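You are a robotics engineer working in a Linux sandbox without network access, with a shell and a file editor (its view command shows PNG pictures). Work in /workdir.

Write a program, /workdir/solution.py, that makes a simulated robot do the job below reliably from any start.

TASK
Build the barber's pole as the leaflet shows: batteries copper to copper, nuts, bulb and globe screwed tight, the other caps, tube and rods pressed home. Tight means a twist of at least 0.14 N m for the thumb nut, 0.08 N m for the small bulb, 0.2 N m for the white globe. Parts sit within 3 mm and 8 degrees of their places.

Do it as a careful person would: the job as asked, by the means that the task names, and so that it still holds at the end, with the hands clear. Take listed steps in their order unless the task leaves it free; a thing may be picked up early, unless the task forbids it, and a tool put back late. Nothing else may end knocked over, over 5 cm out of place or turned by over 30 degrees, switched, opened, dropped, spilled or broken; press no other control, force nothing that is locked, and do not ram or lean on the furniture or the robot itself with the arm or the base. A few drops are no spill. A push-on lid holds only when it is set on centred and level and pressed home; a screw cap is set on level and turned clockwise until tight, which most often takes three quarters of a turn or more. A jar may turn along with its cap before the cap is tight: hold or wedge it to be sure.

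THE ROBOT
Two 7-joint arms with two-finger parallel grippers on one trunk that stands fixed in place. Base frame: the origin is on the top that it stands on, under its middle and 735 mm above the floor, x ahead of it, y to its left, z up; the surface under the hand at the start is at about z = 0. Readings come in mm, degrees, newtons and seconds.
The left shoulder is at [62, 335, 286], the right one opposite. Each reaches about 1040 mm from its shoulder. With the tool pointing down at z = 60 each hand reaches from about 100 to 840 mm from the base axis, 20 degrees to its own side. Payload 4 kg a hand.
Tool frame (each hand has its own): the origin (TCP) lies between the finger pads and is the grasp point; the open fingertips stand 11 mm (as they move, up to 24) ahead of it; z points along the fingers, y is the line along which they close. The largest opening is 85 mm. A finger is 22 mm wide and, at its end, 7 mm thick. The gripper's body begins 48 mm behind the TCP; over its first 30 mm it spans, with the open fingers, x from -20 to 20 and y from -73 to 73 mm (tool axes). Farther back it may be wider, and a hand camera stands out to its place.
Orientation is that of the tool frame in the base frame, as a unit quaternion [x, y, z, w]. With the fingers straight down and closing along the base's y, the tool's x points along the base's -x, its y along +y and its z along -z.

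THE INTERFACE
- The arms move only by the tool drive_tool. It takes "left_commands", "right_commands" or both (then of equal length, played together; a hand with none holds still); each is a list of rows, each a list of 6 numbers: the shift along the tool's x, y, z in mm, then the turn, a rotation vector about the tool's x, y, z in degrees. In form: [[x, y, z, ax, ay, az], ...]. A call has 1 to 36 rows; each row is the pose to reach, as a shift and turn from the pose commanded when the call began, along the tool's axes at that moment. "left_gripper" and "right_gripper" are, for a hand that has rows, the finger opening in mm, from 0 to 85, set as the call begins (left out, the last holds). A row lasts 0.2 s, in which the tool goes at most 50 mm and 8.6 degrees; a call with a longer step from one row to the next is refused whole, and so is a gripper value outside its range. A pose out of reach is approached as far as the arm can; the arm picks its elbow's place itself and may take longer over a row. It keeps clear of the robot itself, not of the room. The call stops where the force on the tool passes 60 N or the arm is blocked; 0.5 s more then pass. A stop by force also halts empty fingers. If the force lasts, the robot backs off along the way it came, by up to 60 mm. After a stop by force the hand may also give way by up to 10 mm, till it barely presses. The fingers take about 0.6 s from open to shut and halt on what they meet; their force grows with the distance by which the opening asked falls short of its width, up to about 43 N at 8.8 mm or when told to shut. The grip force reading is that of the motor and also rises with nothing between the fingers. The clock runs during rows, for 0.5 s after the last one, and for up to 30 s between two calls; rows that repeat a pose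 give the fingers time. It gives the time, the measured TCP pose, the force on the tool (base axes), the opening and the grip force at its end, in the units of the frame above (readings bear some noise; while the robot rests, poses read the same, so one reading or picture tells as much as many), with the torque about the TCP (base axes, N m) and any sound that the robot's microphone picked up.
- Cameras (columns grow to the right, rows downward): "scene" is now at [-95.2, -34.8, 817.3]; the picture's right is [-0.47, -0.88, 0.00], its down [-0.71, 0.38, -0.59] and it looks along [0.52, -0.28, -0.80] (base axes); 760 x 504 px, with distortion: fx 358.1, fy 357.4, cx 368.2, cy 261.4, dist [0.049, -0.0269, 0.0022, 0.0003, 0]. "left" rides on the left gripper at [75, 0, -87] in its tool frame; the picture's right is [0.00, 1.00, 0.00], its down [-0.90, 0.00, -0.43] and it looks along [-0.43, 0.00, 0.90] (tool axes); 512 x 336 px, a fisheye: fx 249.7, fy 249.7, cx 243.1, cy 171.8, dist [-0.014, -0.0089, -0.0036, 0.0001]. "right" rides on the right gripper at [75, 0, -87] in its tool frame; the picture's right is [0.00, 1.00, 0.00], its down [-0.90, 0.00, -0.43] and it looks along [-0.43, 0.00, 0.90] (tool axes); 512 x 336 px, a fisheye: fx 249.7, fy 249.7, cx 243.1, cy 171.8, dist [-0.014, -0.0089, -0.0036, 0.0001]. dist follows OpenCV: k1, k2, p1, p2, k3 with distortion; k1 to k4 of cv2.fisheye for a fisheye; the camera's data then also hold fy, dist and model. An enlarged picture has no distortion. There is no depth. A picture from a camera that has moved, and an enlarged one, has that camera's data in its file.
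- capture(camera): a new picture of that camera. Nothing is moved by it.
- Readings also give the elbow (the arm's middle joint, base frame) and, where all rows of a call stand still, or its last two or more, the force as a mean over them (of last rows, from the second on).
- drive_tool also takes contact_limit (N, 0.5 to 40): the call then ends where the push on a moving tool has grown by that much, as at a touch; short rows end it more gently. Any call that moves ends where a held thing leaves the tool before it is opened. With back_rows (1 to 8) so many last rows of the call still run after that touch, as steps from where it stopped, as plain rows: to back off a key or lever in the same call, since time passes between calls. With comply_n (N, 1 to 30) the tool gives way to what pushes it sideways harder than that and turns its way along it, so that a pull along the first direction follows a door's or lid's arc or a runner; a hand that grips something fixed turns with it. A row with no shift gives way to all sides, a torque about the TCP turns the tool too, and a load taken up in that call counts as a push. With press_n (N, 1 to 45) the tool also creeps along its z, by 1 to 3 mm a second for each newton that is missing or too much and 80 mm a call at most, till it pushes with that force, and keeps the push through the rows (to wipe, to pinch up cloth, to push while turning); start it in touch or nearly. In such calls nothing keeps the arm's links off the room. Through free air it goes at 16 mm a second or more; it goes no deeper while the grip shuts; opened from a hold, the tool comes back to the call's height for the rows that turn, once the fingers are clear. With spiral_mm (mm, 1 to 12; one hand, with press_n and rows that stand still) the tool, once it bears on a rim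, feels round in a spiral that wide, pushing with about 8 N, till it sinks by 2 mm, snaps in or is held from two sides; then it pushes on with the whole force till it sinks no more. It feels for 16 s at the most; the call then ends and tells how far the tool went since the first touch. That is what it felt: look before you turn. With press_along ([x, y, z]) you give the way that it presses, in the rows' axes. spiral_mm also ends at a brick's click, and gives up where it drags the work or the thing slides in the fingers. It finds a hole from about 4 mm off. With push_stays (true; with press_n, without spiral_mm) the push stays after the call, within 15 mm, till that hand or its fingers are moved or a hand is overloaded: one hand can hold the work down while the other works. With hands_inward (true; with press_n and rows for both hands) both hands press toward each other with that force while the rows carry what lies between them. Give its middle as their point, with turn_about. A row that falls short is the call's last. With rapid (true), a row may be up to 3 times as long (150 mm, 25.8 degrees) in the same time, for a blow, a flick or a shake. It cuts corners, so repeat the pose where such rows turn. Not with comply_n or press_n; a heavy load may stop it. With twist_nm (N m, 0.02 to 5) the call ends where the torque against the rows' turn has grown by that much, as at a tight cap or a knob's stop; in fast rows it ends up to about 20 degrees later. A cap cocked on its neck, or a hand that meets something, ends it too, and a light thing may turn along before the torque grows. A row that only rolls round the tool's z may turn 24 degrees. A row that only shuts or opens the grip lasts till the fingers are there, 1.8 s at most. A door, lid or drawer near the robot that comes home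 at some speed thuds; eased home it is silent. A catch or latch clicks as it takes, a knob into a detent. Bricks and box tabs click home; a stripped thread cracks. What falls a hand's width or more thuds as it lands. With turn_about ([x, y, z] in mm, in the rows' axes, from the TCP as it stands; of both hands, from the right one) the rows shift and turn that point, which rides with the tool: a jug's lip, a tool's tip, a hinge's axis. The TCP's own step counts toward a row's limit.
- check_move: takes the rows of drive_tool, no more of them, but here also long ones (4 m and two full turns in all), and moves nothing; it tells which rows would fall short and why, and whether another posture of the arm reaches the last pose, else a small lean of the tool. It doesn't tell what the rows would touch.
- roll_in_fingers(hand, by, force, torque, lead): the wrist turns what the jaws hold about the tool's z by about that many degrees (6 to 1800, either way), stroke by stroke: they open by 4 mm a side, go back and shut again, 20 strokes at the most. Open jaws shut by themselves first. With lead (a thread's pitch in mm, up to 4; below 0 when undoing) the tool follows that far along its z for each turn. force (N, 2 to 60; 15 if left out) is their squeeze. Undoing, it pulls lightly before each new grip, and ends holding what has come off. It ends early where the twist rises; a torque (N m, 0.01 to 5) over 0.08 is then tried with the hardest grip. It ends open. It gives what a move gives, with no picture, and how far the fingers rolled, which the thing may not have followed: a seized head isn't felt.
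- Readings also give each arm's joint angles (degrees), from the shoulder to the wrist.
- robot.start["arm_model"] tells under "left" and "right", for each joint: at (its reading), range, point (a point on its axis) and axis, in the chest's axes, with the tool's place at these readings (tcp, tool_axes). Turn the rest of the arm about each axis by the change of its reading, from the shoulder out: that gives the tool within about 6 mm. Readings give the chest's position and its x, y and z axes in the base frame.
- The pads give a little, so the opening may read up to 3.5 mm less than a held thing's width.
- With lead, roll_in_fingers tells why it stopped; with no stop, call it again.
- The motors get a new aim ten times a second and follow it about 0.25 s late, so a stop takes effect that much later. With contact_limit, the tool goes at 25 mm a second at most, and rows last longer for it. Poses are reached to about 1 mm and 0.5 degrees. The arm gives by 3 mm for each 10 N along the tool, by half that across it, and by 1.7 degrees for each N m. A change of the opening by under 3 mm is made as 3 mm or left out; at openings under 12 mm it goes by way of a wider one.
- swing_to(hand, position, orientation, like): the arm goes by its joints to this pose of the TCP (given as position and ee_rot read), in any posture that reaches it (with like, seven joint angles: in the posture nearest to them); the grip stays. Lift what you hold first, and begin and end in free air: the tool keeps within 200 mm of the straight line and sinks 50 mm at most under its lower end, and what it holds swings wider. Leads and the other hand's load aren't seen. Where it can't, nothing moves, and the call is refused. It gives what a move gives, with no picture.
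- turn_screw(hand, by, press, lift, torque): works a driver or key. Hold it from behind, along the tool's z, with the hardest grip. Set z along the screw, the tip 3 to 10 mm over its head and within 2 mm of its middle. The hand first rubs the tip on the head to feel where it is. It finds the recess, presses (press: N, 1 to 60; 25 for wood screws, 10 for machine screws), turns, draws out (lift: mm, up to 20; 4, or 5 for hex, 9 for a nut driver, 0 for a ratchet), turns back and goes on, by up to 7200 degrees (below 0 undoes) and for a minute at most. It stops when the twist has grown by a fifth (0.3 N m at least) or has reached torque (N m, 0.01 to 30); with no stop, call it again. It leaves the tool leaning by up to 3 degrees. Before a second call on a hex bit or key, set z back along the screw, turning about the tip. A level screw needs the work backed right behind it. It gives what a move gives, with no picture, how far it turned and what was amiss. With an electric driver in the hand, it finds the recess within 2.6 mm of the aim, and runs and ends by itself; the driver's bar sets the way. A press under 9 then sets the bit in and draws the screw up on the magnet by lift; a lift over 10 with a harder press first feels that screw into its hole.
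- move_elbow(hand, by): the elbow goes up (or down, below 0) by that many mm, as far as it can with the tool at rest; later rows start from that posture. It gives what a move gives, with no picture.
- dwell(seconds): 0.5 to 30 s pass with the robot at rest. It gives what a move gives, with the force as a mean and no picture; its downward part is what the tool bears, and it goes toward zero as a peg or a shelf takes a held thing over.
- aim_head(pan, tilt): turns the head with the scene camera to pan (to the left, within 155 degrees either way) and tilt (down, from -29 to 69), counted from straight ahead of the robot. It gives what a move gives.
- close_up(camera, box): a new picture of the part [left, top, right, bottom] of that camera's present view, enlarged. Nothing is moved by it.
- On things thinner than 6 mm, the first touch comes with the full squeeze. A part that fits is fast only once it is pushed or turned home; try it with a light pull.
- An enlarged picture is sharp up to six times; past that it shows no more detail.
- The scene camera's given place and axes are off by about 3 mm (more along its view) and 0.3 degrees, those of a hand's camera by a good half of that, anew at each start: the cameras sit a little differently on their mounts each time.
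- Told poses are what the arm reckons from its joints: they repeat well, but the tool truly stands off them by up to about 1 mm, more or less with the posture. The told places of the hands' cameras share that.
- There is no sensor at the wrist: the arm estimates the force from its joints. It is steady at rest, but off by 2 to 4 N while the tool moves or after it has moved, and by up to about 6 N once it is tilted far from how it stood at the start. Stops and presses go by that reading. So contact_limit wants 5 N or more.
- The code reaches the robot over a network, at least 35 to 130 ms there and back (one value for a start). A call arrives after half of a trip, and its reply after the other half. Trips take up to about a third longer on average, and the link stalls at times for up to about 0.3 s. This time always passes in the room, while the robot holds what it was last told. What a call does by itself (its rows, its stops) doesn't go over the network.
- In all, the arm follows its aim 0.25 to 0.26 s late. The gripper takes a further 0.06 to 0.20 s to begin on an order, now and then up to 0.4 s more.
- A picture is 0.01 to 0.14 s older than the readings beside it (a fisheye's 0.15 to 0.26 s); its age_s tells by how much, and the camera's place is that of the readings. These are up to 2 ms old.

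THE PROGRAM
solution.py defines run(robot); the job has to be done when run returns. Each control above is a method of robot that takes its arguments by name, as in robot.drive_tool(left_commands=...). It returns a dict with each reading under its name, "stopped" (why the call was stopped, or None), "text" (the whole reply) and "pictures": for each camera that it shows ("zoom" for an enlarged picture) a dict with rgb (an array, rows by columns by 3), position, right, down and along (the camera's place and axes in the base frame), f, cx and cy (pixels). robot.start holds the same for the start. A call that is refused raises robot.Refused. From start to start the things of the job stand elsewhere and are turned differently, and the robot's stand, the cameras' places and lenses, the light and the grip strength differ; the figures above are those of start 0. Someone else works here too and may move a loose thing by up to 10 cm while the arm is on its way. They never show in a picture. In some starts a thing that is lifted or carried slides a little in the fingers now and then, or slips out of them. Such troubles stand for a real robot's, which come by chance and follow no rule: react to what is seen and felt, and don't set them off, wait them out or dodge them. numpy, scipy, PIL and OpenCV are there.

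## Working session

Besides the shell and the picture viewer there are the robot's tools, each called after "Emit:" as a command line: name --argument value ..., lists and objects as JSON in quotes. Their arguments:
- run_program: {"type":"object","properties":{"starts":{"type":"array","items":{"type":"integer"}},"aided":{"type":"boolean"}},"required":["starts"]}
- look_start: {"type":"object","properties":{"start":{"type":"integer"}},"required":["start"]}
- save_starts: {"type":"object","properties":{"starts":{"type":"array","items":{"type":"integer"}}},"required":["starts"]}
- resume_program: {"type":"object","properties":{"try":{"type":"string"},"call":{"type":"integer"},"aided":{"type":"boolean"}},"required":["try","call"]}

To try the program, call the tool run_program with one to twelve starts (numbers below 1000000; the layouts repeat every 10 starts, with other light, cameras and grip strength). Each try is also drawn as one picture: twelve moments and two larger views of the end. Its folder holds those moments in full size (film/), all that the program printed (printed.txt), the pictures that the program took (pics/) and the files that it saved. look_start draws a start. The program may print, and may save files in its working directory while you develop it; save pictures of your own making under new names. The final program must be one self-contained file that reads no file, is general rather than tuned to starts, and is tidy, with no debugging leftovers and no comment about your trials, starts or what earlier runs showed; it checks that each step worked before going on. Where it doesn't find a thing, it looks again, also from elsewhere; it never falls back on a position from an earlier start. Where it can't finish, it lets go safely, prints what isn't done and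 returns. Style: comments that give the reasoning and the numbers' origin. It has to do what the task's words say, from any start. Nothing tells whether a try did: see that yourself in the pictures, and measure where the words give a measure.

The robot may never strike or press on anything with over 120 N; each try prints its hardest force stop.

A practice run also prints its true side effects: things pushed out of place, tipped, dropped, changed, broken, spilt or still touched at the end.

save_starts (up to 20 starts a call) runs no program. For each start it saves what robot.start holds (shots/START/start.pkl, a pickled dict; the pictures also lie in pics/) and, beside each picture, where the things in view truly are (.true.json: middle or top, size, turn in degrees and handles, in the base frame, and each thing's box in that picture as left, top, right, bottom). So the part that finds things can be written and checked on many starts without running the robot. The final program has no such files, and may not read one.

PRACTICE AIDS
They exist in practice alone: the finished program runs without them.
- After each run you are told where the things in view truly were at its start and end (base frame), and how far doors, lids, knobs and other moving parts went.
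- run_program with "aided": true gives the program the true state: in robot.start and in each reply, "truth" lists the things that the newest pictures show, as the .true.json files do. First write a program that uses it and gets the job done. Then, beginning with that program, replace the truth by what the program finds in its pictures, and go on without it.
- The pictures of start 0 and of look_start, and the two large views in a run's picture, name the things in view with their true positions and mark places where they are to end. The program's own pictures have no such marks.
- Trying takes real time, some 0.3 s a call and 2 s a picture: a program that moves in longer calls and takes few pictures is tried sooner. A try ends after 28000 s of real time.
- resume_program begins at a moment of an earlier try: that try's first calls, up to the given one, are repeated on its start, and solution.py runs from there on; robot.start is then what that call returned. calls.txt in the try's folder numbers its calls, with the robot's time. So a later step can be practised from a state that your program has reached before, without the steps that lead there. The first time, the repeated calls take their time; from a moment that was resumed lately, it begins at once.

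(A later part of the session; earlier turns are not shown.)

```bash
cd /workdir; cat src/a_base.py src/b_arm.py src/z_run.py; cat x/full.py; cat dev/xlib.py; cat dev/mk.sh
```

```text
"""Builds the barber's pole from its kit with the right arm.

Lengths are mm, angles degrees, forces N.  A pose is a 4 x 4 matrix in the base frame.
Every part has its own frame: the origin under its middle, z up as it stands on the table.
"""
import contextlib
import copy
import itertools
import math

import cv2
import numpy as np
from scipy.optimize import least_squares
from scipy.spatial.transform import Rotation


class Trouble(Exception):
    """A step did not work out."""


# ----------------------------------------------------------------------------- poses

def shift(x=0.0, y=0.0, z=0.0):
    T = np.eye(4)
    T[:3, 3] = x, y, z
    return T


def turn(x=0.0, y=0.0, z=0.0):
    """A pose that only turns, by this rotation vector."""
    T = np.eye(4)
    T[:3, :3] = Rotation.from_rotvec([x, y, z], degrees=True).as_matrix()
    return T


def upright(x, y, z=0.0, yaw=0.0):
    return shift(x, y, z) @ turn(z=yaw)


def carry(T, points):
    return np.asarray(points, float) @ T[:3, :3].T + T[:3, 3]


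def rotvec(T):
    return Rotation.from_matrix(T[:3, :3]).as_rotvec(degrees=True)


def yaw_of(T):
    return math.degrees(math.atan2(T[1, 0], T[0, 0]))


def wrap(angle, period=360.0):
    return (angle + period / 2) % period - period / 2


def apart(A, B):
    """Distance between two poses, seen from above."""
    return float(np.linalg.norm(A[:2, 3] - B[:2, 3]))


inv = np.linalg.inv
DOWN = turn(y=180)      # fingers straight down, the hand camera looking along the base's x


# ----------------------------------------------------------------------------- the arm

SHOULDER = np.array([62.0, -335.0, 286.0])
WRIST_BACK = 310.0      # TCP to the wrist's bend, from arm_model
ARM_SPAN = 735.0        # upper arm and forearm, from arm_model
CAMERA_PITCH = 25.5     # the hand camera looks inward by asin(0.43)
CAMERA = shift(75, 0, -87) @ turn(y=-CAMERA_PITCH) @ turn(z=90)     # its axes: right, down, along


def bearing(T):
    """Direction from the shoulder to the wrist of a tool pose."""
    wrist = carry(T, [0, 0, -WRIST_BACK]) - SHOULDER
    return math.degrees(math.atan2(wrist[1], wrist[0]))


def tilt_and_yaw(T):
    """Splits a tool pose into a level rotation vector that leans it, and its yaw."""
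    axis = np.cross([0, 0, -1.0], T[:3, 2])
    sine = np.linalg.norm(axis)
    tilt = axis / max(sine, 1e-9) * math.degrees(math.atan2(sine, -T[2, 2]))
    return tilt, yaw_of(turn(*-tilt) @ T @ DOWN)


def level(T):
    """The tool's pose without its lean."""
    return upright(*T[:3, 3], tilt_and_yaw(T)[1]) @ DOWN


def wrist_roll(T):
    """About what the last joint reads at this pose: with the elbow up it is the yaw counted
    from the arm's bearing, less 170 degrees."""
    return wrap(tilt_and_yaw(T)[1] - bearing(T) - 170)


def forearm(T):
    """The forearm's direction with the elbow up.  It is 314 mm long, the upper arm 421 mm, and it
    dips under the line to the wrist by the angle of their triangle."""
    to_wrist = carry(T, [0, 0, -WRIST_BACK]) - SHOULDER
    span = np.linalg.norm(to_wrist)
    slope = math.asin(to_wrist[2] / span) - math.acos((span ** 2 + 314 ** 2 - 421 ** 2) / (2 * span * 314))
    return np.r_[to_wrist[:2] / np.linalg.norm(to_wrist[:2]) * math.cos(slope), math.sin(slope)]


def reachable(T, spare=1.0):
    """Whether the arm takes this pose with its elbow up and its joints off their ends.  Poses to
    work at keep the whole spare; poses on the way may use it up."""
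    to_wrist = carry(T, [0, 0, -WRIST_BACK]) - SHOULDER
    span = np.linalg.norm(to_wrist)
    if not 230 + 15 * spare < span < ARM_SPAN - 4 - 10 * spare or abs(wrist_roll(T)) > 160 - 15 * spare:
        return False
    along = forearm(T)
    if (to_wrist - 314 * along)[:2] @ to_wrist[:2] < (70 * spare - 115) * np.linalg.norm(to_wrist[:2]):
        return False        # the elbow, toward the wall
    return math.degrees(math.acos(along @ T[:3, 2])) < 115 - 5 * spare     # the wrist bends 117 at most


def limber(T, spare):
    """As reachable, for poses that lean far over: there the wrist must not be near straight, nor
    bent upward, and the last joint's angle is reckoned in full."""
    if not reachable(T, spare):
        return False
    along = forearm(T)
    x, y, z = along @ T[:3, :3]
    return T[2, 2] < -0.95 or (z < 0.93 - 0.03 * spare and (T[:3, 2] - z * along)[2] < 0.2 - 0.1 * spare
                               and abs(wrap(math.degrees(math.atan2(y, x)) + 10)) < 155 - 15 * spare)


def tip_reach(opening):
    """How far the fingertips stand ahead of the TCP: they swing on links of 57 mm."""
    return math.sqrt(57.15 ** 2 - (opening / 2 - 4.9) ** 2) - 32.0


def line(start, goal, step):
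    """Poses from start to goal, gentle at both ends.  The yaw goes the way round that the
    last joint allows."""
    tilt0, yaw0 = tilt_and_yaw(start)
    tilt1, yaw1 = tilt_and_yaw(goal)
    about = wrist_roll(goal) - wrist_roll(start) + bearing(goal) - bearing(start)
    swing = about + wrap(yaw1 - yaw0 - about)
    way = goal[:3, 3] - start[:3, 3]
    rows = max(np.linalg.norm(way) / step, math.hypot(swing, np.linalg.norm(tilt1 - tilt0)) / 8)
    speeds = np.ones(1 if rows < 0.3 else math.ceil(rows + 1))
    speeds[[0, -1]] = 0.5
    return [shift(*(start[:3, 3] + s * way)) @ turn(*(tilt0 + s * (tilt1 - tilt0)))
            @ turn(z=yaw0 + s * swing) @ DOWN for s in np.cumsum(speeds) / speeds.sum()]


def rows_from(start, poses):
    return [np.r_[T[:3, 3], rotvec(T)].tolist() for T in inv(start) @ np.array(poses)]


def camera_at(point, yaw, lean=0.0):
    """The tool pose that puts the hand camera at this point."""
    tool = turn(z=yaw) @ DOWN @ turn(y=lean)
    return shift(*(point - (tool @ CAMERA)[:3, 3])) @ tool


class Arm:
    """The right arm, moved by poses in the base frame."""

    def __init__(self, robot):
        self.robot = robot
        self.now = robot.start
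        self.aim = self.pose        # the pose last commanded, from which rows count
        self.loose = 0              # push fits that have popped out and not snapped in again

    def call(self, name, **arguments):
        try:
            self.now = getattr(self.robot, name)(**arguments)
        except self.robot.Refused as refusal:
            raise Trouble(f"the robot refused a move: {refusal}")
        self.aim = self.pose
        heard = str(self.now.get("heard"))
        self.loose = max(self.loose + heard.count("pop") - heard.count("snap"), 0)
        if 'pop' in heard or 'crack' in heard or 'thud' in heard: log('   HEARD', heard, '#%d' % self.robot.n)
        return self.now["stopped"]

    def pose_of(self, hand):
        T = shift(*self.now[hand + "_position"])
        T[:3, :3] = Rotation.from_quat(self.now[hand + "_ee_rot"]).as_matrix()
        return T

    @property
    def pose(self):
        return self.pose_of("right")

    @property
    def opening(self):
        return self.now["right_grip_width"]

    @property
    def force(self):
        return np.array(self.now["right_contact_force"])

    def play(self, poses, grip=None, **options):
        """One call through these poses.  Returns why it was stopped, or None."""
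        if grip is not None:
            options["right_gripper"] = float(np.clip(grip, 0, 85))
        stopped = self.call("drive_tool", right_commands=rows_from(self.aim, poses), **options)
        if not stopped and "press_n" not in options and "comply_n" not in options:
            # The arm ends 0.3 mm off its aim at random, and the aim that rows add up to drifts
            # as much: the middle of the two is the best guess.
            off = inv(poses[-1]) @ self.pose
            if np.linalg.norm(off[:3, 3]) < 3:
                self.aim = poses[-1] @ shift(*off[:3, 3] / 2) @ turn(*rotvec(off) / 2)
        return stopped

    def go(self, *goals, step=45.0, grip=None, settle=False, **options):
        """Straight lines through the goals.  Returns why it was stopped, or None.  A picture needs
        the arm settled: it is 0.25 s old, and the arm then still stood up to 1.6 mm off."""
        poses, at = [], self.aim
        for goal in goals:
            poses += line(at, goal, step)
            at = goal
        poses += [at] * 3 * settle
        while poses:
            back = inv(self.aim)
            count = len(list(itertools.takewhile(
                lambda T: np.linalg.norm(rotvec(back @ T)) < 165, poses[:36])))
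            stopped = self.play(poses[:count], grip=grip, **options)
            if stopped:
                return stopped
            poses, grip = poses[count:], None
            if poses:       # the arm has stopped a little off the line: rejoin it
                poses = line(self.aim, poses[0], step) + poses[1:]
        return None

    def roll(self, angle, grip=None, pitch=0.0, **options):
        """Turns about the tool's axis, clockwise as seen from above, following a thread of this pitch.
        The last joint does 14 degrees a row; if asked for more, the whole arm swings round."""
        angles = np.linspace(0, angle, math.ceil(abs(angle) / 13) + 1)[1:].tolist()
        if grip is not None:
            angles, options["right_gripper"] = [0] * 3 + angles, grip       # time for the fingers
        return self.call("drive_tool", right_commands=[[0, 0, pitch * a / 360, 0, 0, a] for a in angles + [angle] * 2], **options)

    def nudge(self, angle, **options):
        """A small turn about the tool's axis.  Returns the twist then read, which scatters by 0.06 N m."""
        self.call("drive_tool", right_commands=[[0, 0, 0, 0, 0, angle]], **options)
        return self.now["right_ft_torque"][2]

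    def pushing(self, force):
        """The options for a push straight down.  The arm gives outward by 0.05 mm for each newton,
        an eighth of what it gives upward, so the push is aimed that much toward the shoulder."""
        inward = (SHOULDER - self.aim[:3, 3])[:2]
        way = np.r_[0.12 * inward / np.linalg.norm(inward), -1]
        return {"press_n": force, "press_along": (way @ self.aim[:3, :3]).tolist()}

    def lift_elbow(self):
        """The arm lets its elbow drift, and a wall stands close behind the shoulder."""
        wrist, elbow = carry(self.pose, [0, 0, -WRIST_BACK]) - SHOULDER, self.now["right_elbow"] - SHOULDER
        if abs(np.cross(wrist, elbow)[2]) > 60 * np.linalg.norm(wrist[:2]):
            self.call("move_elbow", hand="right", by=300)
            jl(self, 'lifted')

    def swing(self, goal):
        """Goes by the joints to this pose, into the elbow-up posture that all planning assumes."""
        like = [bearing(goal), 15, 0, 72, 0, 70, wrist_roll(goal)]
        return self.call("swing_to", hand="right", position=goal[:3, 3].tolist(), like=like,
                         orientation=Rotation.from_matrix(goal[:3, :3]).as_quat().tolist())

    def fingers(self, opening):
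        self.play([self.aim], grip=opening)
        return self.opening



class LeftArm:
    """The left arm only steadies the pole.  Its hand lies level, one finger over the other, and its
    station is the wrist's bearing and reach from the shoulder, its height, and the fingers' heading."""

    SHOULDER = SHOULDER * [1, -1, 0]
    PARKED = np.array([55.0, 350, 250, 55])

    def __init__(self, arm):
        self.arm, self.station = arm, self.PARKED

    def pose_at(self, station):
        azimuth, reach, z, heading = station
        wrist = self.SHOULDER + carry(turn(z=azimuth), [reach, 0, z])
        return upright(*wrist, heading) @ shift(x=WRIST_BACK) @ turn(y=90) @ turn(z=90)

    def station_at(self, point, heading, short):
        """The station that has the TCP this far short of the point."""
        x, y, z = point - carry(turn(z=heading), [WRIST_BACK + short, 0, 0]) - self.SHOULDER
        return np.array([math.degrees(math.atan2(y, x)), math.hypot(x, y), z, heading])

    def play(self, poses, **options):
        return self.arm.call("drive_tool", left_commands=rows_from(self.arm.pose_of("left"), poses), **options)

    def set_out(self):
        """Goes straight across to its own side, with the last joint turned away from its end,
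        and there takes up the level posture."""
        start, parked = self.arm.pose_of("left"), self.pose_at(self.PARKED)
        way = np.array([330, 720, 380]) - start[:3, 3]
        self.play([shift(*(s * way)) @ start @ turn(z=-70 * s) for s in np.linspace(0, 1, 25)[1:]])
        self.arm.call("swing_to", hand="left", position=parked[:3, 3].tolist(), like=[-55, 50, 0, 127, 0, -88, -90],
                      orientation=Rotation.from_matrix(parked[:3, :3]).as_quat().tolist())

    def go(self, goal, step=40.0, **options):
        """Sweeps round the shoulder to a station.  Returns why it was stopped, or None."""
        way = goal - self.station
        length = np.linalg.norm(way[1:3]) + math.radians(abs(way[0]) * 400 + abs(way[3]) * WRIST_BACK)
        shares = np.linspace(0, 1, math.ceil(length / step) + 2)[1:]
        for part in np.array_split(shares, math.ceil(len(shares) / 34)):
            poses = [self.pose_at(self.station + s * way) for s in part]
            stopped = self.play(poses + poses[-1:], **options)
            if stopped:
                break
        self.station = self.station_at(self.arm.pose_of("left")[:3, 3], self.station[3] + part[-1] * way[3], 0)
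        return stopped

    def fingers(self, opening):
        self.arm.call("drive_tool", left_commands=[[0] * 6], left_gripper=opening)
        return self.arm.now["left_grip_width"]


def run(robot):
    builder, todo = Builder(robot), list(SEATS)
    try:
        builder.get_ready()
        while todo:
            builder.step(todo[0])
            todo.pop(0)
    except Trouble as trouble:
        print(f"Given up: {trouble}.  Not in place: {', '.join(seat.part.name for seat in todo)}.")
    else:
        print("A rod or the tube may not be pressed home." if builder.arm.loose else "The pole is built.")
    builder.withdraw()
def run(robot):
    b=Builder(Counted(robot))
    b.get_ready()
    finish(b,0)


import pickle, json, time
class Counted:
    def __init__(s, robot):
        s._r=robot; s.n=0; s.start=robot.start; s.Refused=robot.Refused
        if 'right' not in s.start.get('pictures',{}):
            s.start=dict(s.start); s.start['pictures']=s.capture(camera='right')['pictures']
    def __getattr__(s, k):
        f=getattr(s._r,k)
        def g(**kw):
            r=f(**kw); s.n+=1; return r
        return g
def keep(v,name):
    pickle.dump(dict(position=v.told[:3,3], right=v.told[:3,0], down=v.told[:3,1], along=v.told[:3,2], f=v.focal, cx=v.centre[0], cy=v.centre[1], rgb=v.rgb),open(name+'.pkl','wb'))
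LOG=open('log.txt','w')
def log(*a): print(*a,file=LOG,flush=True)
def tru(a,name,near=None):
    ts=[t for t in a.now.get('truth',[]) if name in t['name']]
    if near is not None: ts=sorted(ts,key=lambda t:np.hypot(t['centre'][0]-near[0,3],t['centre'][1]-near[1,3]))[:1]
    return ' '.join('T(%d %d z%d y%d t%d)'%(*t['centre'][:2],t['foot_top_z'][0],t['yaw'],t['tilt']) for t in ts)
def snd(a): return [l for l in a.now['text'].split('\n') if not l.startswith(('left_','right_','chest','head','clock','right joints','left joints'))]
NAMES={KNOB:'switch cap',DISC:'disc',DRUM:'drum',TUBE:'tube',ROD:'rod',PLATE:'crown',HOLDER:'holder',BULB:'bulb',GLOBE:'globe',FINIAL:'finial',SIGN:'sign',NUT:'nut',COVER:'cover',MOTOR:'motor',BATTERY:'battery'}
def rep(a,held,goal,label):
    n=a.now; s=' | '.join(s.replace('the right tool went since the first touch','went').replace('(right hand)','')[:64] for s in snd(a) if 'changed by as much' not in s)
    log(' ',label,'#%d'%a.robot.n,(a.pose@held-goal)[:3,3].round(1),'F%.0f'%n['right_contact_force'][2],tru(a,rep.name,goal),s)
rep.name='zz'

def zoomtruth(b,thing):
    if thing.part is NUT: return
    r=b.arm.robot.close_up(camera='right',box=[215,150,275,215])
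    log('    Z',' '.join('%s(%d %d z%d y%d t%d)'%(t['name'].split()[-1],*t['centre'][:2],t['foot_top_z'][0],t['yaw'],t['tilt']) for t in r.get('truth',[])), '|', ' '.join('%s(y%d t%d)'%(t['name'].split()[-1],t['yaw'],t['tilt']) for t in b.arm.now.get('truth',[]) if 'rod' in t['name'] or 'tube' in t['name']))

class Top:
    """experiment helpers for the top of the pole"""
    def __init__(s,robot):
        s.b=Builder(Counted(robot)); s.arm=s.b.arm; s.place=s.arm.pose[:3,3].copy()
    def T(s,name):
        return next((t for t in s.arm.now.get('truth',[]) if name in t['name']),None)
    def st(s,tag):
        arm=s.arm; n=arm.now; ts=n.get('truth',[])
        log(tag,'#%d'%arm.robot.n,'Tz %.2f'%n['right_ft_torque'][2],'F %.0f %.0f %.0f'%tuple(arm.force),'p %.1f %.1f %.1f'%tuple(arm.pose[:3,3]-s.place),'w',arm.opening,'g',n['right_gripper_force'],
            'rods',*['%d'%t['tilt'] for t in ts if 'rod' in t['name']],
            ' '.join('%s(y%d t%d z%d)'%(t['name'].split()[-1][:2],t['yaw'],t['tilt'],t['foot_top_z'][0]) for t in ts if any(k in t['name'] for k in ('tube','crown','holder','bulb','globe')) and t['centre'][2]>100),n.get('heard',''),n['stopped'] or '',n.get('fingers rolled',''))
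    def turnby(s,a,grip=None,dz=0,per=12,**kw):
        arm=s.arm; x,y,z=carry(inv(arm.aim),s.place+[0,0,dz]); k=math.ceil(abs(a)/per)
        rows=[[x,y,z,0,0,0]]*(2 if grip is not None else 0)+[[x,y,z,0,0,a*min(i+1,k)/k] for i in range(k+1)]
        arm.call('drive_tool',right_commands=rows,**({'right_gripper':grip} if grip is not None else {}),**kw)
    def repress(s,top,opening,forces=(12,18,25,32)):
        """top: z of the spot"""
        arm=s.arm; arm.fingers(opening); back=arm.aim
        tool=upright(*s.place[:2],top,tilt_and_yaw(arm.aim)[1])@DOWN@shift(0,0,-tip_reach(0))
        arm.go(shift(z=20)@tool); arm.fingers(0); arm.go(shift(z=-4)@tool,step=3,contact_limit=6); s.st('  touch')
        for f in forces:
            s.b.press(f,rows=5); s.st('  press%d'%f)
        arm.go(shift(z=20)@tool,step=10); arm.fingers(opening); arm.go(back); arm.heard=''
def pure(s,a,grip=None,per=23.5,still=1,**kw):
    k=math.ceil(abs(a)/per)
    rows=[[0,0,0,0,0,0]]*(3 if grip is not None else 0)+[[0,0,0,0,0,a*min(i+1,k)/k] for i in range(k+still)]
    s.arm.call('drive_tool',right_commands=rows,**({'right_gripper':grip} if grip is not None else {}),**kw)
def side(s,P,bodies,h,half,screens=()):
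    arm=s.arm; v=s.b.eyes.picture(carry(P,[0,0,h]),half); tool=arm.pose
    p,sc=fit(v,bodies,P,frame=level(tool),y=2.5,z=2,x=1.5,screens=screens)
    return carry(inv(tool),carry(p,[0,0,h])),sc,tool
def swing_of(arm):
    w=carry(arm.pose,[0,0,-WRIST_BACK])-SHOULDER; e=np.array(arm.now['right_elbow'])-SHOULDER
    w/=np.linalg.norm(w); up=np.array([0,0,1.])-w[2]*w; up/=np.linalg.norm(up)
    return math.degrees(math.atan2(e@np.cross(up,w),e@up))
def jl(arm,tag=''):
    log(' J',tag,'#%d'%arm.robot.n,*np.int32(arm.pose[:3,3]),'roll %.0f'%wrist_roll(arm.pose),'swing %.0f'%swing_of(arm),'j',*np.int32(arm.now['right_joint angles']),'e',*np.int32(arm.now['right_elbow']),arm.now['stopped'] or '')
def top(arm,tag):
    n=arm.now; ts=n.get('truth',[])
    log(' ',tag,'#%d'%arm.robot.n,'Tz %.2f'%n['right_ft_torque'][2],'F %.0f %.0f %.0f'%tuple(arm.force),'p %.1f %.1f %.1f'%tuple(arm.pose[:3,3]),'w',arm.opening,'g',n['right_gripper_force'],'L %.0f %.0f %.0f T%.2f'%(*n['left_contact_force'],n['left_ft_torque'][2]),
        ' '.join('%s(y%d t%d z%d)'%(t['name'].split()[-1][:2],t['yaw'],t['tilt'],t['foot_top_z'][0]) for t in ts if any(k in t['name'] for k in ('tube','crown','holder','bulb','globe','finial')) and t['centre'][2]>100),n.get('heard',''),n['stopped'] or '')
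def restore(robot,upto,foot=(435.6,-247.9,140.4),loose={GLOBE:(255,4,0),FINIAL:(338,58,0),SIGN:(215,138,126)},mount=(1.74,0.1,1.41,0.06,0.06,0.09)):
    b=Builder(Counted(robot)); b.eyes.mount=CAMERA@moving(*mount)
    f=Thing(FOOT,upright(*foot[:2],0,foot[2])); f.built=True; b.things=[f]
    for seat in SEATS[:upto]:
        t=Thing(seat.part,b.built(seat.support)[0].pose@seat.place); t.built=t.seated=True; b.things.append(t)
    for p,(x,y,w) in loose.items():
        if not b.built(p): b.things.append(Thing(p,upright(x,y,p.rest,w)))
    return b
def lt(arm,tag,goal):
    n=arm.now; d=inv(goal)@arm.pose_of('left')
    log('  L',tag,'#%d'%arm.robot.n,'off',d[:3,3].round(1),rotvec(d).round(1),'F %.0f %.0f %.0f'%tuple(n['left_contact_force']),'T %.2f %.2f %.2f'%tuple(n['left_ft_torque']),'w',n['left_grip_width'],'j',*np.int32(n['left_joint angles']),n.get('heard',''),n['stopped'] or '')
PARTLIST=list(KIT)+TOPPLED
def dump_state(b,k):
    r=lambda T: None if T is None else np.round(T,5).tolist()
    d=dict(step=k,call=b.arm.robot.n,mount=r(b.eyes.mount),off=np.mean(b.eyes.offsets,axis=0).tolist(),loose=b.arm.loose,aim=r(b.arm.aim),
           things=[dict(kind=PARTLIST.index(t.kind),part=PARTLIST.index(t.part),pose=r(t.pose),homes=[r(h) for h in t.homes],f=[t.seated,t.built,t.astray,t.fallen,t.flipped]) for t in b.things])
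    open('state.txt','a').write(json.dumps(d)+'\n')
def load_state(robot,text):
    d=json.loads(text); b=Builder(Counted(robot)); b.arm.robot.n=d['call']; b.eyes.mount=np.array(d['mount']); b.eyes.offsets=[np.array(d['off'])]*50; b.arm.loose=d['loose']
    def ortho(T):
        T=np.array(T); T[:3,:3]=Rotation.from_matrix(T[:3,:3]).as_matrix(); return T
    b.eyes.mount=ortho(b.eyes.mount)
    for e in d['things']: b.things.append(Thing(PARTLIST[e['kind']],ortho(e['homes'][0])))
    b.map_table(next(t for t in b.things if t.kind is FOOT))
    for t,e in zip(b.things,d['things']):
        t.part=PARTLIST[e['part']]; t.pose=ortho(e['pose']); t.homes=[ortho(h) for h in e['homes']]; t.seated,t.built,t.astray,t.fallen,t.flipped=e['f']
    return b,d['step']
def finish(b,k,last=20):
    try:
        for k in range(k,last):
            dump_state(b,k); b.step(SEATS[k])
        dump_state(b,last); log('DONE',b.arm.now['clock'],'loose',b.arm.loose)
    except Trouble as x:
        print('GAVE UP',x); log('GAVE UP',x)
    b.withdraw()
#!/bin/bash
# mk.sh experiment.py  -> solution.py
cd /workdir; cat src/[a-y]_*.py dev/xlib.py $1 > solution.py; python -m py_compile solution.py && wc -l solution.py
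```

```bash
cd /workdir; cat src/i_take.py src/g_room.py
```

```text
# ----------------------------------------------------------------------------- handling things

class Handler(Finder):
    """Takes parts up, and sets them on their feet again if they have fallen."""

    def plan(self, thing, goal):
        """The best hold on the thing and its tool poses: one that takes the thing, and one that has
        it at the goal.  Nothing, if the hand has no room."""
        best = math.inf, None
        for hold in holds_of(thing.part):
            if best[0] > 60:        # what a gap of 2 mm costs
                best = min(best, self.grips(thing, hold, goal), key=lambda entry: entry[0])
        if best[0] < 400: log(' plan %.0f' % best[0], 'along', best[1].along, 'w', best[1].width, 'lean %.0f' % np.linalg.norm(tilt_and_yaw(best[2])[0]), 'rolls %.0f %.0f' % (wrist_roll(best[2]), wrist_roll(best[3])))
        return best[1:] if best[0] < 400 else None

    def grips(self, thing, hold, goal):
        """Tries the tool's yaws and leans with this hold.  Narrow gaps cost most, then leaning, then
        rolling the wrist.  Returns the least cost, the hold and the two tool poses."""
        part = thing.part
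        points, boxes = self.obstacles(thing), hand_boxes(hold.open, hold.width) + hand_boxes(hold.width, hold.width)
        anyway = range(0, 360, 10)
        goals = [goal @ turn(z=yaw) for yaw in anyway] if part.period == 0 else [goal]
        roll, best = wrist_roll(self.arm.aim), (math.inf, None)

        def cost(pose, rise):
            if not (reachable(pose) and reachable(shift(z=rise) @ pose)):
                return math.inf
            lowest = min(carry(pose, [[x, 0, tip_reach(hold.width)] for x in (-11, 11)])[:, 2])
            gap = min(clearance([pose, shift(z=26) @ pose], boxes, points[points[:, 2] > lowest - 1]), max(self.headroom(pose), 0))
            return 100 / (gap + 0.1) ** 2 + 150 / (gap + 5) + (wrist_roll(pose) / 90) ** 2

        def blind(pose):        # the camera has to see a rod's lower end, so it stays outside the tube
            return part is ROD and goal[2, 3] > 20 and pose[:2, 0] @ (goal - self.built(COVER)[0].pose)[:2, 3] < 0

        for lean in (0, 8, -8, 16, -16, 24, -24, 32, -32):
            if best[0] < 3 * abs(lean) or abs(lean) > 16 and goal[2, 3] > 205:      # there the left hand is near
                break
            # Leaning lowers one corner of the fingertips, which are 22 mm wide.
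            tips = shift(hold.along, 0, hold.tips + 11 * abs(math.sin(math.radians(lean))))
            tool = DOWN @ turn(y=lean) @ shift(x=-hold.aside, z=-tip_reach(hold.width))
            puts = None
            for grip in (tips @ turn(z=yaw) @ tool for yaw in hold.yaws or anyway):
                if puts is None or part.period:
                    puts = [(cost(at @ grip, 40), at @ grip) for at in goals if not blind(at @ grip)]
                taking, first = cost(thing.pose @ grip, 100), wrist_roll(thing.pose @ grip)
                for putting, put in puts:
                    total = taking + putting + 3 * abs(lean) + (abs(first - roll) + abs(wrist_roll(put) - first)) / 30
                    if total < best[0]:
                        best = total, hold, thing.pose @ grip, put
        return best

    def planned(self, thing, goal):
        plan = self.plan(thing, goal)
        if not plan:
            raise Trouble(f"the hand cannot get at {thing}")
        thing.hold = plan[0]
        return plan[1:]

    def close_on(self, thing, grasp):
        """Goes down round the thing and shuts the fingers."""
        arm, hold = self.arm, thing.hold
        if self.move(grasp, step=8, contact_limit=8) and arm.pose[2, 3] > grasp[2, 3] + 2.5:
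            raise Trouble(f"the fingers met something on their way down to {thing}")
        if abs(arm.fingers(hold.shut) - hold.width) > 3.5:
            log('NOHOLD', arm.opening, arm.now['right_gripper_force'], snd(arm))
            raise Trouble(f"the fingers did not get hold of {thing}")
        thing.held = inv(arm.pose) @ thing.pose

    def take(self, thing, goal):
        """Picks the thing up.  Returns the goal, turned as suits the grip if the part is round."""
        grasp, put = self.planned(thing, goal)
        arm, part, hold = self.arm, thing.part, thing.hold
        self.travel(backed(grasp, grasp[2, 3] + part.height - hold.tips + 18), grip=hold.open)
        view = self.eyes.picture(carry(thing.pose, [0, 0, part.level]), min(part.radius + 16, 70))
        pose, score = fit(view, part.bodies, thing.pose, frame=level(arm.pose), y=2, z=4)
        log(' still there %.2f' % score, (pose - thing.pose)[:3, 3].round(1))
        if score < 0.3 and not thing.astray:
            raise Trouble(f"{thing} is no longer where it was")
        self.close_on(thing, grasp)
        # The fingers bring the part's axis into the plane midway between them.
        held = thing.held
        x, y, z = carry(held, [hold.along, 0, hold.tips + 8])
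        thing.held = shift(x, 0, z) @ turn(x=math.degrees(math.atan(held[1, 2] / held[2, 2]))) @ shift(-x, -y, -z) @ held
        goal = put @ inv(grasp) @ thing.pose
        thing.seen = self.in_hand(thing, thing.held, 4)[0]
        self.move(shift(z=part.room + part.rack[:, 2].max(initial=0) * (thing.pose[2, 3] > 2)) @ arm.aim, step=15)
        return goal

    def in_hand(self, thing, guess, *reaches):
        """The thing's pose in the tool's frame as the camera has it, and the fit's score.  Only
        sideways and up or down is it free: the camera cannot tell its distance as finely.  Each
        wider reach has to fit better by 0.05, as it has more chances to fit."""
        tool, part = self.arm.pose, thing.part
        middle = carry(tool @ guess, [thing.hold.along, 0, 160 if part is ROD else thing.hold.tips + 8])
        view = self.eyes.picture(middle, min(part.radius + 16, 70) + reaches[-1] - 4)
        fits = [fit(view, part.top, tool @ guess, frame=level(tool), y=1.5, z=reach) for reach in reaches]
        pose, score = fits[np.argmax([score - 0.05 * k for k, (_, score) in enumerate(fits)])]
        log(' in hand', '#%d' % self.arm.robot.n, [(round(s, 2), (inv(tool) @ T - thing.held)[:3, 3].round(1).tolist()) for T, s in fits], 'w', self.arm.opening)
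        return inv(tool) @ pose, score

    def mind_slide(self, thing):
        """Compares the thing in the hand with how it looked when taken, which cancels the errors of
        shape and camera; a change under 2 mm is noise."""
        seen, score = self.in_hand(thing, thing.seen, 4, thing.part.room - 3)
        x, _, z = (seen - thing.seen)[:3, 3]
        if score > 0.35 and math.hypot(x, z) > 2:
            log(' SLID', round(x, 1), round(z, 1))
            thing.held, thing.seen = shift(x, 0, z) @ thing.held, seen

    def ease(self):
        """After a push the arm's aim lies deeper than the tool, by some 0.4 mm for each newton."""
        for _ in range(2):
            if self.arm.force[2] > 6:
                self.arm.play([shift(z=0.4 * (self.arm.force[2] - 1)) @ self.arm.aim])
                self.arm.aim = self.arm.pose

    def let_go(self, thing):
        self.ease()
        rep(self.arm, thing.held, thing.pose, 'eased')
        thing.pose, thing.held = self.arm.pose @ thing.held, None
        self.arm.fingers(thing.hold.width + 9)

    def set_down(self, thing, height):
        """Lowers the thing in the hand onto the table from about this height."""
        self.move(shift(z=-height - 2) @ self.arm.aim, step=2, contact_limit=5)
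        self.let_go(thing)

    def turning(self, thing, pose, spare):
        """How the hand turns a toppled thing at this pose back by up to 90 degrees: its poses over
        the thing, at it, and on the way.  Nothing, if it has no room.  It sets out leaning by 54
        degrees with the camera on top and ends at 36 the other way, which keeps its body off the table."""
        part, hold = thing.part, HOLDS[thing.part]
        angle, reach = min(part.tilt, 90), tip_reach(hold.width)
        tips = [[x, 0, reach] for x in (-11, 11)]

        def leaning(lean, points, over):
            tool = pose @ shift(*part.grip) @ turn(y=lean) @ DOWN @ shift(z=6 - reach)
            return shift(z=max(over - carry(tool, points)[:, 2].min(), 0)) @ tool

        grasp = leaning(0.6 * angle, tips, 1)
        held = inv(grasp) @ pose
        over = [shift(z=part.height + 15) @ leaning(lean, tips, 1) for lean in (0, 0.6 * angle)]
        way = [leaning(0.6 * angle - a, np.vstack([tips, carry(held, part.cloud)]), 8) for a in np.linspace(0, angle, 14)]
        poses = line(*over, 45)[3::2] + [grasp] + way[::3] + [way[-1] @ shift(z=-50)]
        if not all(limber(T, spare) for T in poses + over):
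            return None
        points = self.obstacles(thing)
        gap = min(clearance(poses, hand_boxes(hold.open, hold.width), points), forearm_gap(grasp, points) - 10,
                  clearance([T @ held for T in way[::3]], [part.box], points))
        return (over, grasp, way) if gap > 4 + 8 * spare else None

    def turn_over(self, thing, over, grasp, way):
        arm, part, thing.hold = self.arm, thing.part, HOLDS[thing.part]
        self.travel(over[0], grip=thing.hold.open)
        try:
            self.move(over[1])
            jl(self.arm, 'leaning')
            self.close_on(thing, grasp)
            if self.after(arm.play(way + way[-1:])):
                raise Trouble(f"the hand was stopped while it turned {thing}")
            jl(self.arm, 'turned')
            self.set_down(thing, 8)
        finally:        # nothing else is planned for a hand that leans so far
            thing.held, back = None, arm.aim @ shift(z=-50)
            arm.fingers(thing.hold.open)
            arm.go(back, level(shift(z=max(thing.kind.height + 50 - back[2, 3], 0)) @ back), step=25)
        thing.part = thing.kind if part.tilt < 180 else next(other for other in TOPPLED if other.kind is thing.kind)
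        thing.pose = upright(*carry(thing.pose, part.grip)[:2], 0, tilt_and_yaw(grasp)[1])

    def clearings(self, thing):
        """Poses on the table that leave room all round the thing, the nearest and least turned first."""
        points = self.obstacles(thing)
        for spot in sorted(self.spots, key=lambda spot: np.linalg.norm(spot - thing.pose[:3, 3])):
            if np.linalg.norm(points[:, :2] - spot[:2], axis=1).min() > thing.part.box[1][1] + 35:
                for turned in sorted(range(-160, 181, 20), key=abs):
                    pose = upright(*spot, yaw_of(thing.pose) + turned)
                    if clearance([pose], [thing.part.box], points) > 30:
                        yield pose

    def set_aside(self, thing, *wishes):
        """Puts the thing in the nearest clearing that meets the first wish, or else the next."""
        if not self.carried:
            self.planned(thing, thing.pose)     # no use looking for a clearing, if it cannot be taken
        for wish in wishes or [lambda pose: True]:
            for pose in filter(wish, self.clearings(thing)):
                if reachable(pose @ inv(thing.held)) if self.carried else self.plan(thing, pose):
                    goal = pose if self.carried else self.take(thing, pose)
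                    log(' aside to', goal[:2, 3].round(), round(yaw_of(goal)))
                    self.travel(shift(z=thing.part.room) @ goal @ inv(thing.held))
                    self.set_down(thing, thing.part.room)
                    self.move(backed(self.arm.aim, thing.part.height + 45))
                    thing.pose, thing.astray = goal, True
                    return
        raise Trouble(f"there is no room on the table for {thing}")

    def set_up(self, thing, goal):
        """Finds a thing that has gone astray, and sees to it that it stands where it can be taken to the goal."""
        def handy(pose):
            here, thing.pose = thing.pose, pose
            plan, thing.pose = self.plan(thing, nearest(goal, thing.part, yaw_of(pose))), here
            return plan

        for _ in range(7):
            self.find(thing)
            if thing.flipped and thing.part is thing.kind:
                thing.part, thing.flipped = UPSIDE_DOWN[thing.kind], False
            # The height was seen to a millimetre or two.  What is over a floor by more is propped on something.
            floor = min(self.guesses(thing, thing.pose[:3, 3], 0), key=lambda guess: abs(guess[1] - thing.pose[2, 3]))[1]
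            flat = thing.pose[2, 3] < floor + 3 and thing.pose[2, 2] > 0.997
            if flat:
                thing.pose = upright(*thing.pose[:2, 3], floor, yaw_of(thing.pose))
            if thing.part is thing.kind:
                if flat and handy(thing.pose):
                    thing.astray = False
                    return
                self.set_aside(thing, lambda pose: abs(wrap(yaw_of(pose) - yaw_of(goal), thing.part.period or 20)) <= 30 and handy(pose))
                continue
            thing.fallen = True
            yaws = range(0, 360, 20) if thing.part.round else [0]
            ways = (self.turning(thing, thing.pose @ turn(z=yaw), 0) for yaw in yaws if flat and not floor)
            way = next(filter(None, ways), None)
            if way:
                self.turn_over(thing, *way)
            else:
                self.set_aside(thing, lambda pose: self.turning(thing, pose, 1), lambda pose: self.turning(thing, pose, 0.3))
        raise Trouble(f"{thing} does not stay on its feet")


# ----------------------------------------------------------------------------- keeping clear

class Thing:
    """One part of the kit and where it is; part tells how it lies.  In the hand, held is its pose
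    in the tool's frame, and seen is that pose as the camera had it when the part was taken."""

    def __init__(self, part, pose):
        self.kind, self.part, self.pose = part, part, pose
        self.seated = self.built = False        # let go in its place; found right there
        self.astray = self.fallen = False       # it has to be looked for; it has been on its side
        self.flipped = False                    # it is upside down, though it does not look so
        self.hold, self.held, self.seen = HOLDS.get(part), None, None
        self.misfits = 0
        self.homes = [pose]                     # the racks and seats that it may drop back into

    def __str__(self):
        return "the " + self.part.name


# The robot's own column and the feet of its arms, measured in pictures.
OWN_BODY = np.vstack([body.surface(14) for body in (
    post(56, 0, 60), Block((-95, -33, 60), (73, 33, 110)), post(19, 0, 600).moved(shift(-5, 0, 100) @ turn(y=-7)),
    post(60, 0, 300, *SHOULDER[:2]), post(60, 0, 300, SHOULDER[0], -SHOULDER[1]))])


def hand_boxes(opening, free=0.0):
    """The hand in the tool's frame, as pairs of corners, measured in pictures of it.  What lies
    between the fingers counts as hand, but for the width that is left free."""
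    half, tip = opening / 2, tip_reach(opening)
    fingers = [((-11, free / 2, -50), (11, half + 13, tip)), ((-17, free / 2, -50), (17, half + 36, tip - 35))]
    return fingers + [((x0, -y1, z0), (x1, -y0, z1)) for (x0, y0, z0), (x1, y1, z1) in fingers] + [
        ((-20, -half / 2 - 54, -110), (20, half / 2 + 54, -30)),                # the fingers' links
        ((-54, -44, -330), (44, 44, -70)),                                      # body and wrist
        ((40, -20, -125), (102, 20, -72)), ((40, -48, -190), (88, 48, -115))]   # camera


def clearance(poses, boxes, points):
    """The least gap between the points and the boxes of a tool that takes these poses, up to 40 mm."""
    least = 40.0
    for pose in poses:
        x, y, z = np.float32(carry(inv(pose), points).T)
        for (x0, y0, z0), (x1, y1, z1) in boxes:
            near = (z < z1 + least) & (z > z0 - least) & (x < x1 + least) & (x > x0 - least)
            if near.any():
                beyond = [np.maximum(np.maximum(low - v[near], v[near] - high), 0)
                          for v, low, high in ((x, x0, x1), (y, y0, y1), (z, z0, z1))]
                least = min(least, math.sqrt(sum(b * b for b in beyond).min()))
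    return least


def forearm_gap(pose, points):
    """The forearm is 100 mm thick."""
    along, off = forearm(pose), points - carry(pose, [0, 0, -WRIST_BACK])
    return np.linalg.norm(off - np.outer(np.clip(off @ along, -314, 0), along), axis=1).min(initial=90) - 50


def at_height(pose, z):
    """The tool moved along its own axis to this height."""
    return pose @ shift(z=(z - pose[2, 3]) / pose[2, 2])


def backed(pose, z):
    return at_height(pose, max(z, pose[2, 3]))


class Lost(Trouble):
    """The part has left the fingers."""


class Mover:
    """Takes the hand, and what it carries, about the table."""

    def __init__(self, robot):
        self.arm = Arm(robot)
        self.left = LeftArm(self.arm)
        self.things = []
        self.fixed = OWN_BODY       # points on all that stays where it is

    def built(self, part=None):
        return [thing for thing in self.things if thing.built and part in (None, thing.part)]

    @property
    def carried(self):
        return next((thing for thing in self.things if thing.held is not None), None)

    def obstacles(self, *but):
        return np.vstack([self.fixed] + [carry(thing.pose, thing.part.cloud) for thing in self.things
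                                       if thing.held is None and thing not in but])

    def gap(self, poses, opening, points):
        """The clearance of the hand, of what it carries, and of the forearm over the pole's top."""
        least, thing = clearance(poses, hand_boxes(opening), points), self.carried
        if thing:
            least = min(least, clearance([pose @ thing.held for pose in poses], [thing.part.box], points))
        return min(least, self.headroom(poses[-1]))

    def headroom(self, pose):
        return min((forearm_gap(pose, carry(thing.pose, thing.part.cloud)) for thing in self.built()
                    if thing.pose[2, 3] > 190 and reachable(pose, 0)), default=40.0)

    def after(self, stopped):
        """Keeps track of what is carried."""
        thing = self.carried
        if thing:
            thing.pose = self.arm.pose @ thing.held
            if self.arm.opening < thing.hold.width - 5 or "left the tool" in (stopped or ""):
                thing.held, thing.astray, thing.fallen = None, True, True
                raise Lost(f"{thing} slipped out of the fingers")
        return stopped

    def move(self, *goals, **options):
        """Goes through the goals, and once more to the last if the arm has ended beside it."""
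        for way in (goals, goals[-1:]):
            stopped = self.after(self.arm.go(*way, **options))
            if stopped and "contact_limit" not in options:
                raise Trouble("the arm was stopped: " + stopped)
            if stopped or np.linalg.norm((goals[-1] - self.arm.pose)[:3, 3]) < 4:
                return stopped
            log('SHORT', (self.arm.pose - goals[-1])[:3, 3].round(1), snd(self.arm))
        raise Trouble("the arm fell short of its goal")

    def raised(self, pose, z):
        """The pose at another height.  An empty hand goes there along its fingers, a part straight up."""
        return shift(z=z - pose[2, 3]) @ pose if self.carried else at_height(pose, z)

    def route(self, corners, goal, opening, points, dearest):
        """Cuts the level way through the corners into stretches, and raises each till it has 16 mm
        to everything (more for a long part; less near its ends, if those have less).  Returns what it costs by length and
        height, and its poses; nothing, if it costs more than dearest."""
        stations, bends, lowest = corners[:1], [], corners[0][2, 3]
        for corner in corners[1:]:
            stations = stations + line(stations[-1], corner, 40)
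            bends.append(len(stations) - 1)
        first, last = (self.gap([pose], opening, points) - 0.5 for pose in (self.arm.aim, goal))
        heights, cost, room = [], 0.0, self.carried.part.room if self.carried else 14
        for here, there in zip(stations, stations[1:]):
            enough = min(room + 2, max(first, room - 4) + apart(here, stations[0]) / 4, max(last, 3) + apart(there, stations[-1]) / 4)
            for z in lowest + np.r_[0:60:8, 64:400:15]:
                price = (apart(here, there) + 1) * (z - lowest + 100)
                if cost + price > dearest:
                    return None
                stretch = line(self.raised(here, z), self.raised(there, z), 14)
                if reachable(stretch[-1], 0) and self.gap(stretch, opening, points) >= enough:
                    break
            else:
                return None
            heights.append(z)
            cost += price
        if self.carried:        # one hill only
            heights = np.minimum(np.maximum.accumulate(heights), np.maximum.accumulate(heights[::-1])[::-1])
        else:
            heights = [max(heights)] * len(heights)
        way = [self.raised(station, z) for k, (station, before, beyond)
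               in enumerate(zip(stations, [None, *heights], [*heights, None])) if before != beyond or k in bends
               for z in dict.fromkeys((before, beyond)) if z is not None]
        # Under the plate's rim, higher up is not always freer: go over it all once more.
        legs = zip([self.arm.aim] + way, way + [goal], [first] + [3] * (len(way) - 1) + [last])
        if all(self.gap(line(here, there, 14), opening, points) >= min(enough, 3) - 1 for here, there, enough in legs):
            return cost, way
        return None

    def travel(self, goal, grip=None):
        """Up, across, and in.  A part is carried low, and round what is tall rather
        than over it, and slowly, so that it neither falls nor rolls far if it slips."""
        self.arm.lift_elbow()
        start, points, thing = self.arm.aim, self.obstacles(), self.carried
        opening = max(self.arm.opening, grip or 0)
        lowest = tip_reach(opening) + 50
        if thing:
            lowest = thing.part.room - 2 + max(pose[2, 3] - carry(pose @ thing.held, thing.part.cloud)[:, 2].min() for pose in (start, goal))
        if not thing or apart(start, goal) < 30:
            lowest = max(lowest, min(start[2, 3], goal[2, 3]))
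        first, last = self.raised(start, lowest), self.raised(goal, lowest)
        best = self.route([first, last], goal, opening, points, math.inf)
        if not best or thing and max(pose[2, 3] for pose in best[1]) > max(start[2, 3], goal[2, 3]) + 40:
            for end, azimuth in itertools.product((last, first), range(0, 360, 45)):
                beside = shift(*carry(turn(z=azimuth), [110, 0, 0])) @ end
                if reachable(beside):
                    best = self.route([first, beside, last], goal, opening, points, best[0] if best else math.inf) or best
        if not best:
            raise Trouble("the hand finds no free way")
        way = best[1]
        if way[0][2, 3] < start[2, 3] and not thing:
            way[0] = start      # an empty hand comes down on a slope
        if way[0][2, 3] > start[2, 3] + 5 and grip:
            self.move(way.pop(0))
        log('  travel', int(start[2, 3]), [int(T[2, 3]) for T in way], int(goal[2, 3]))
        self.move(*way, goal, step=24 if thing else 45, grip=grip, settle=True)
        jl(self.arm)
```

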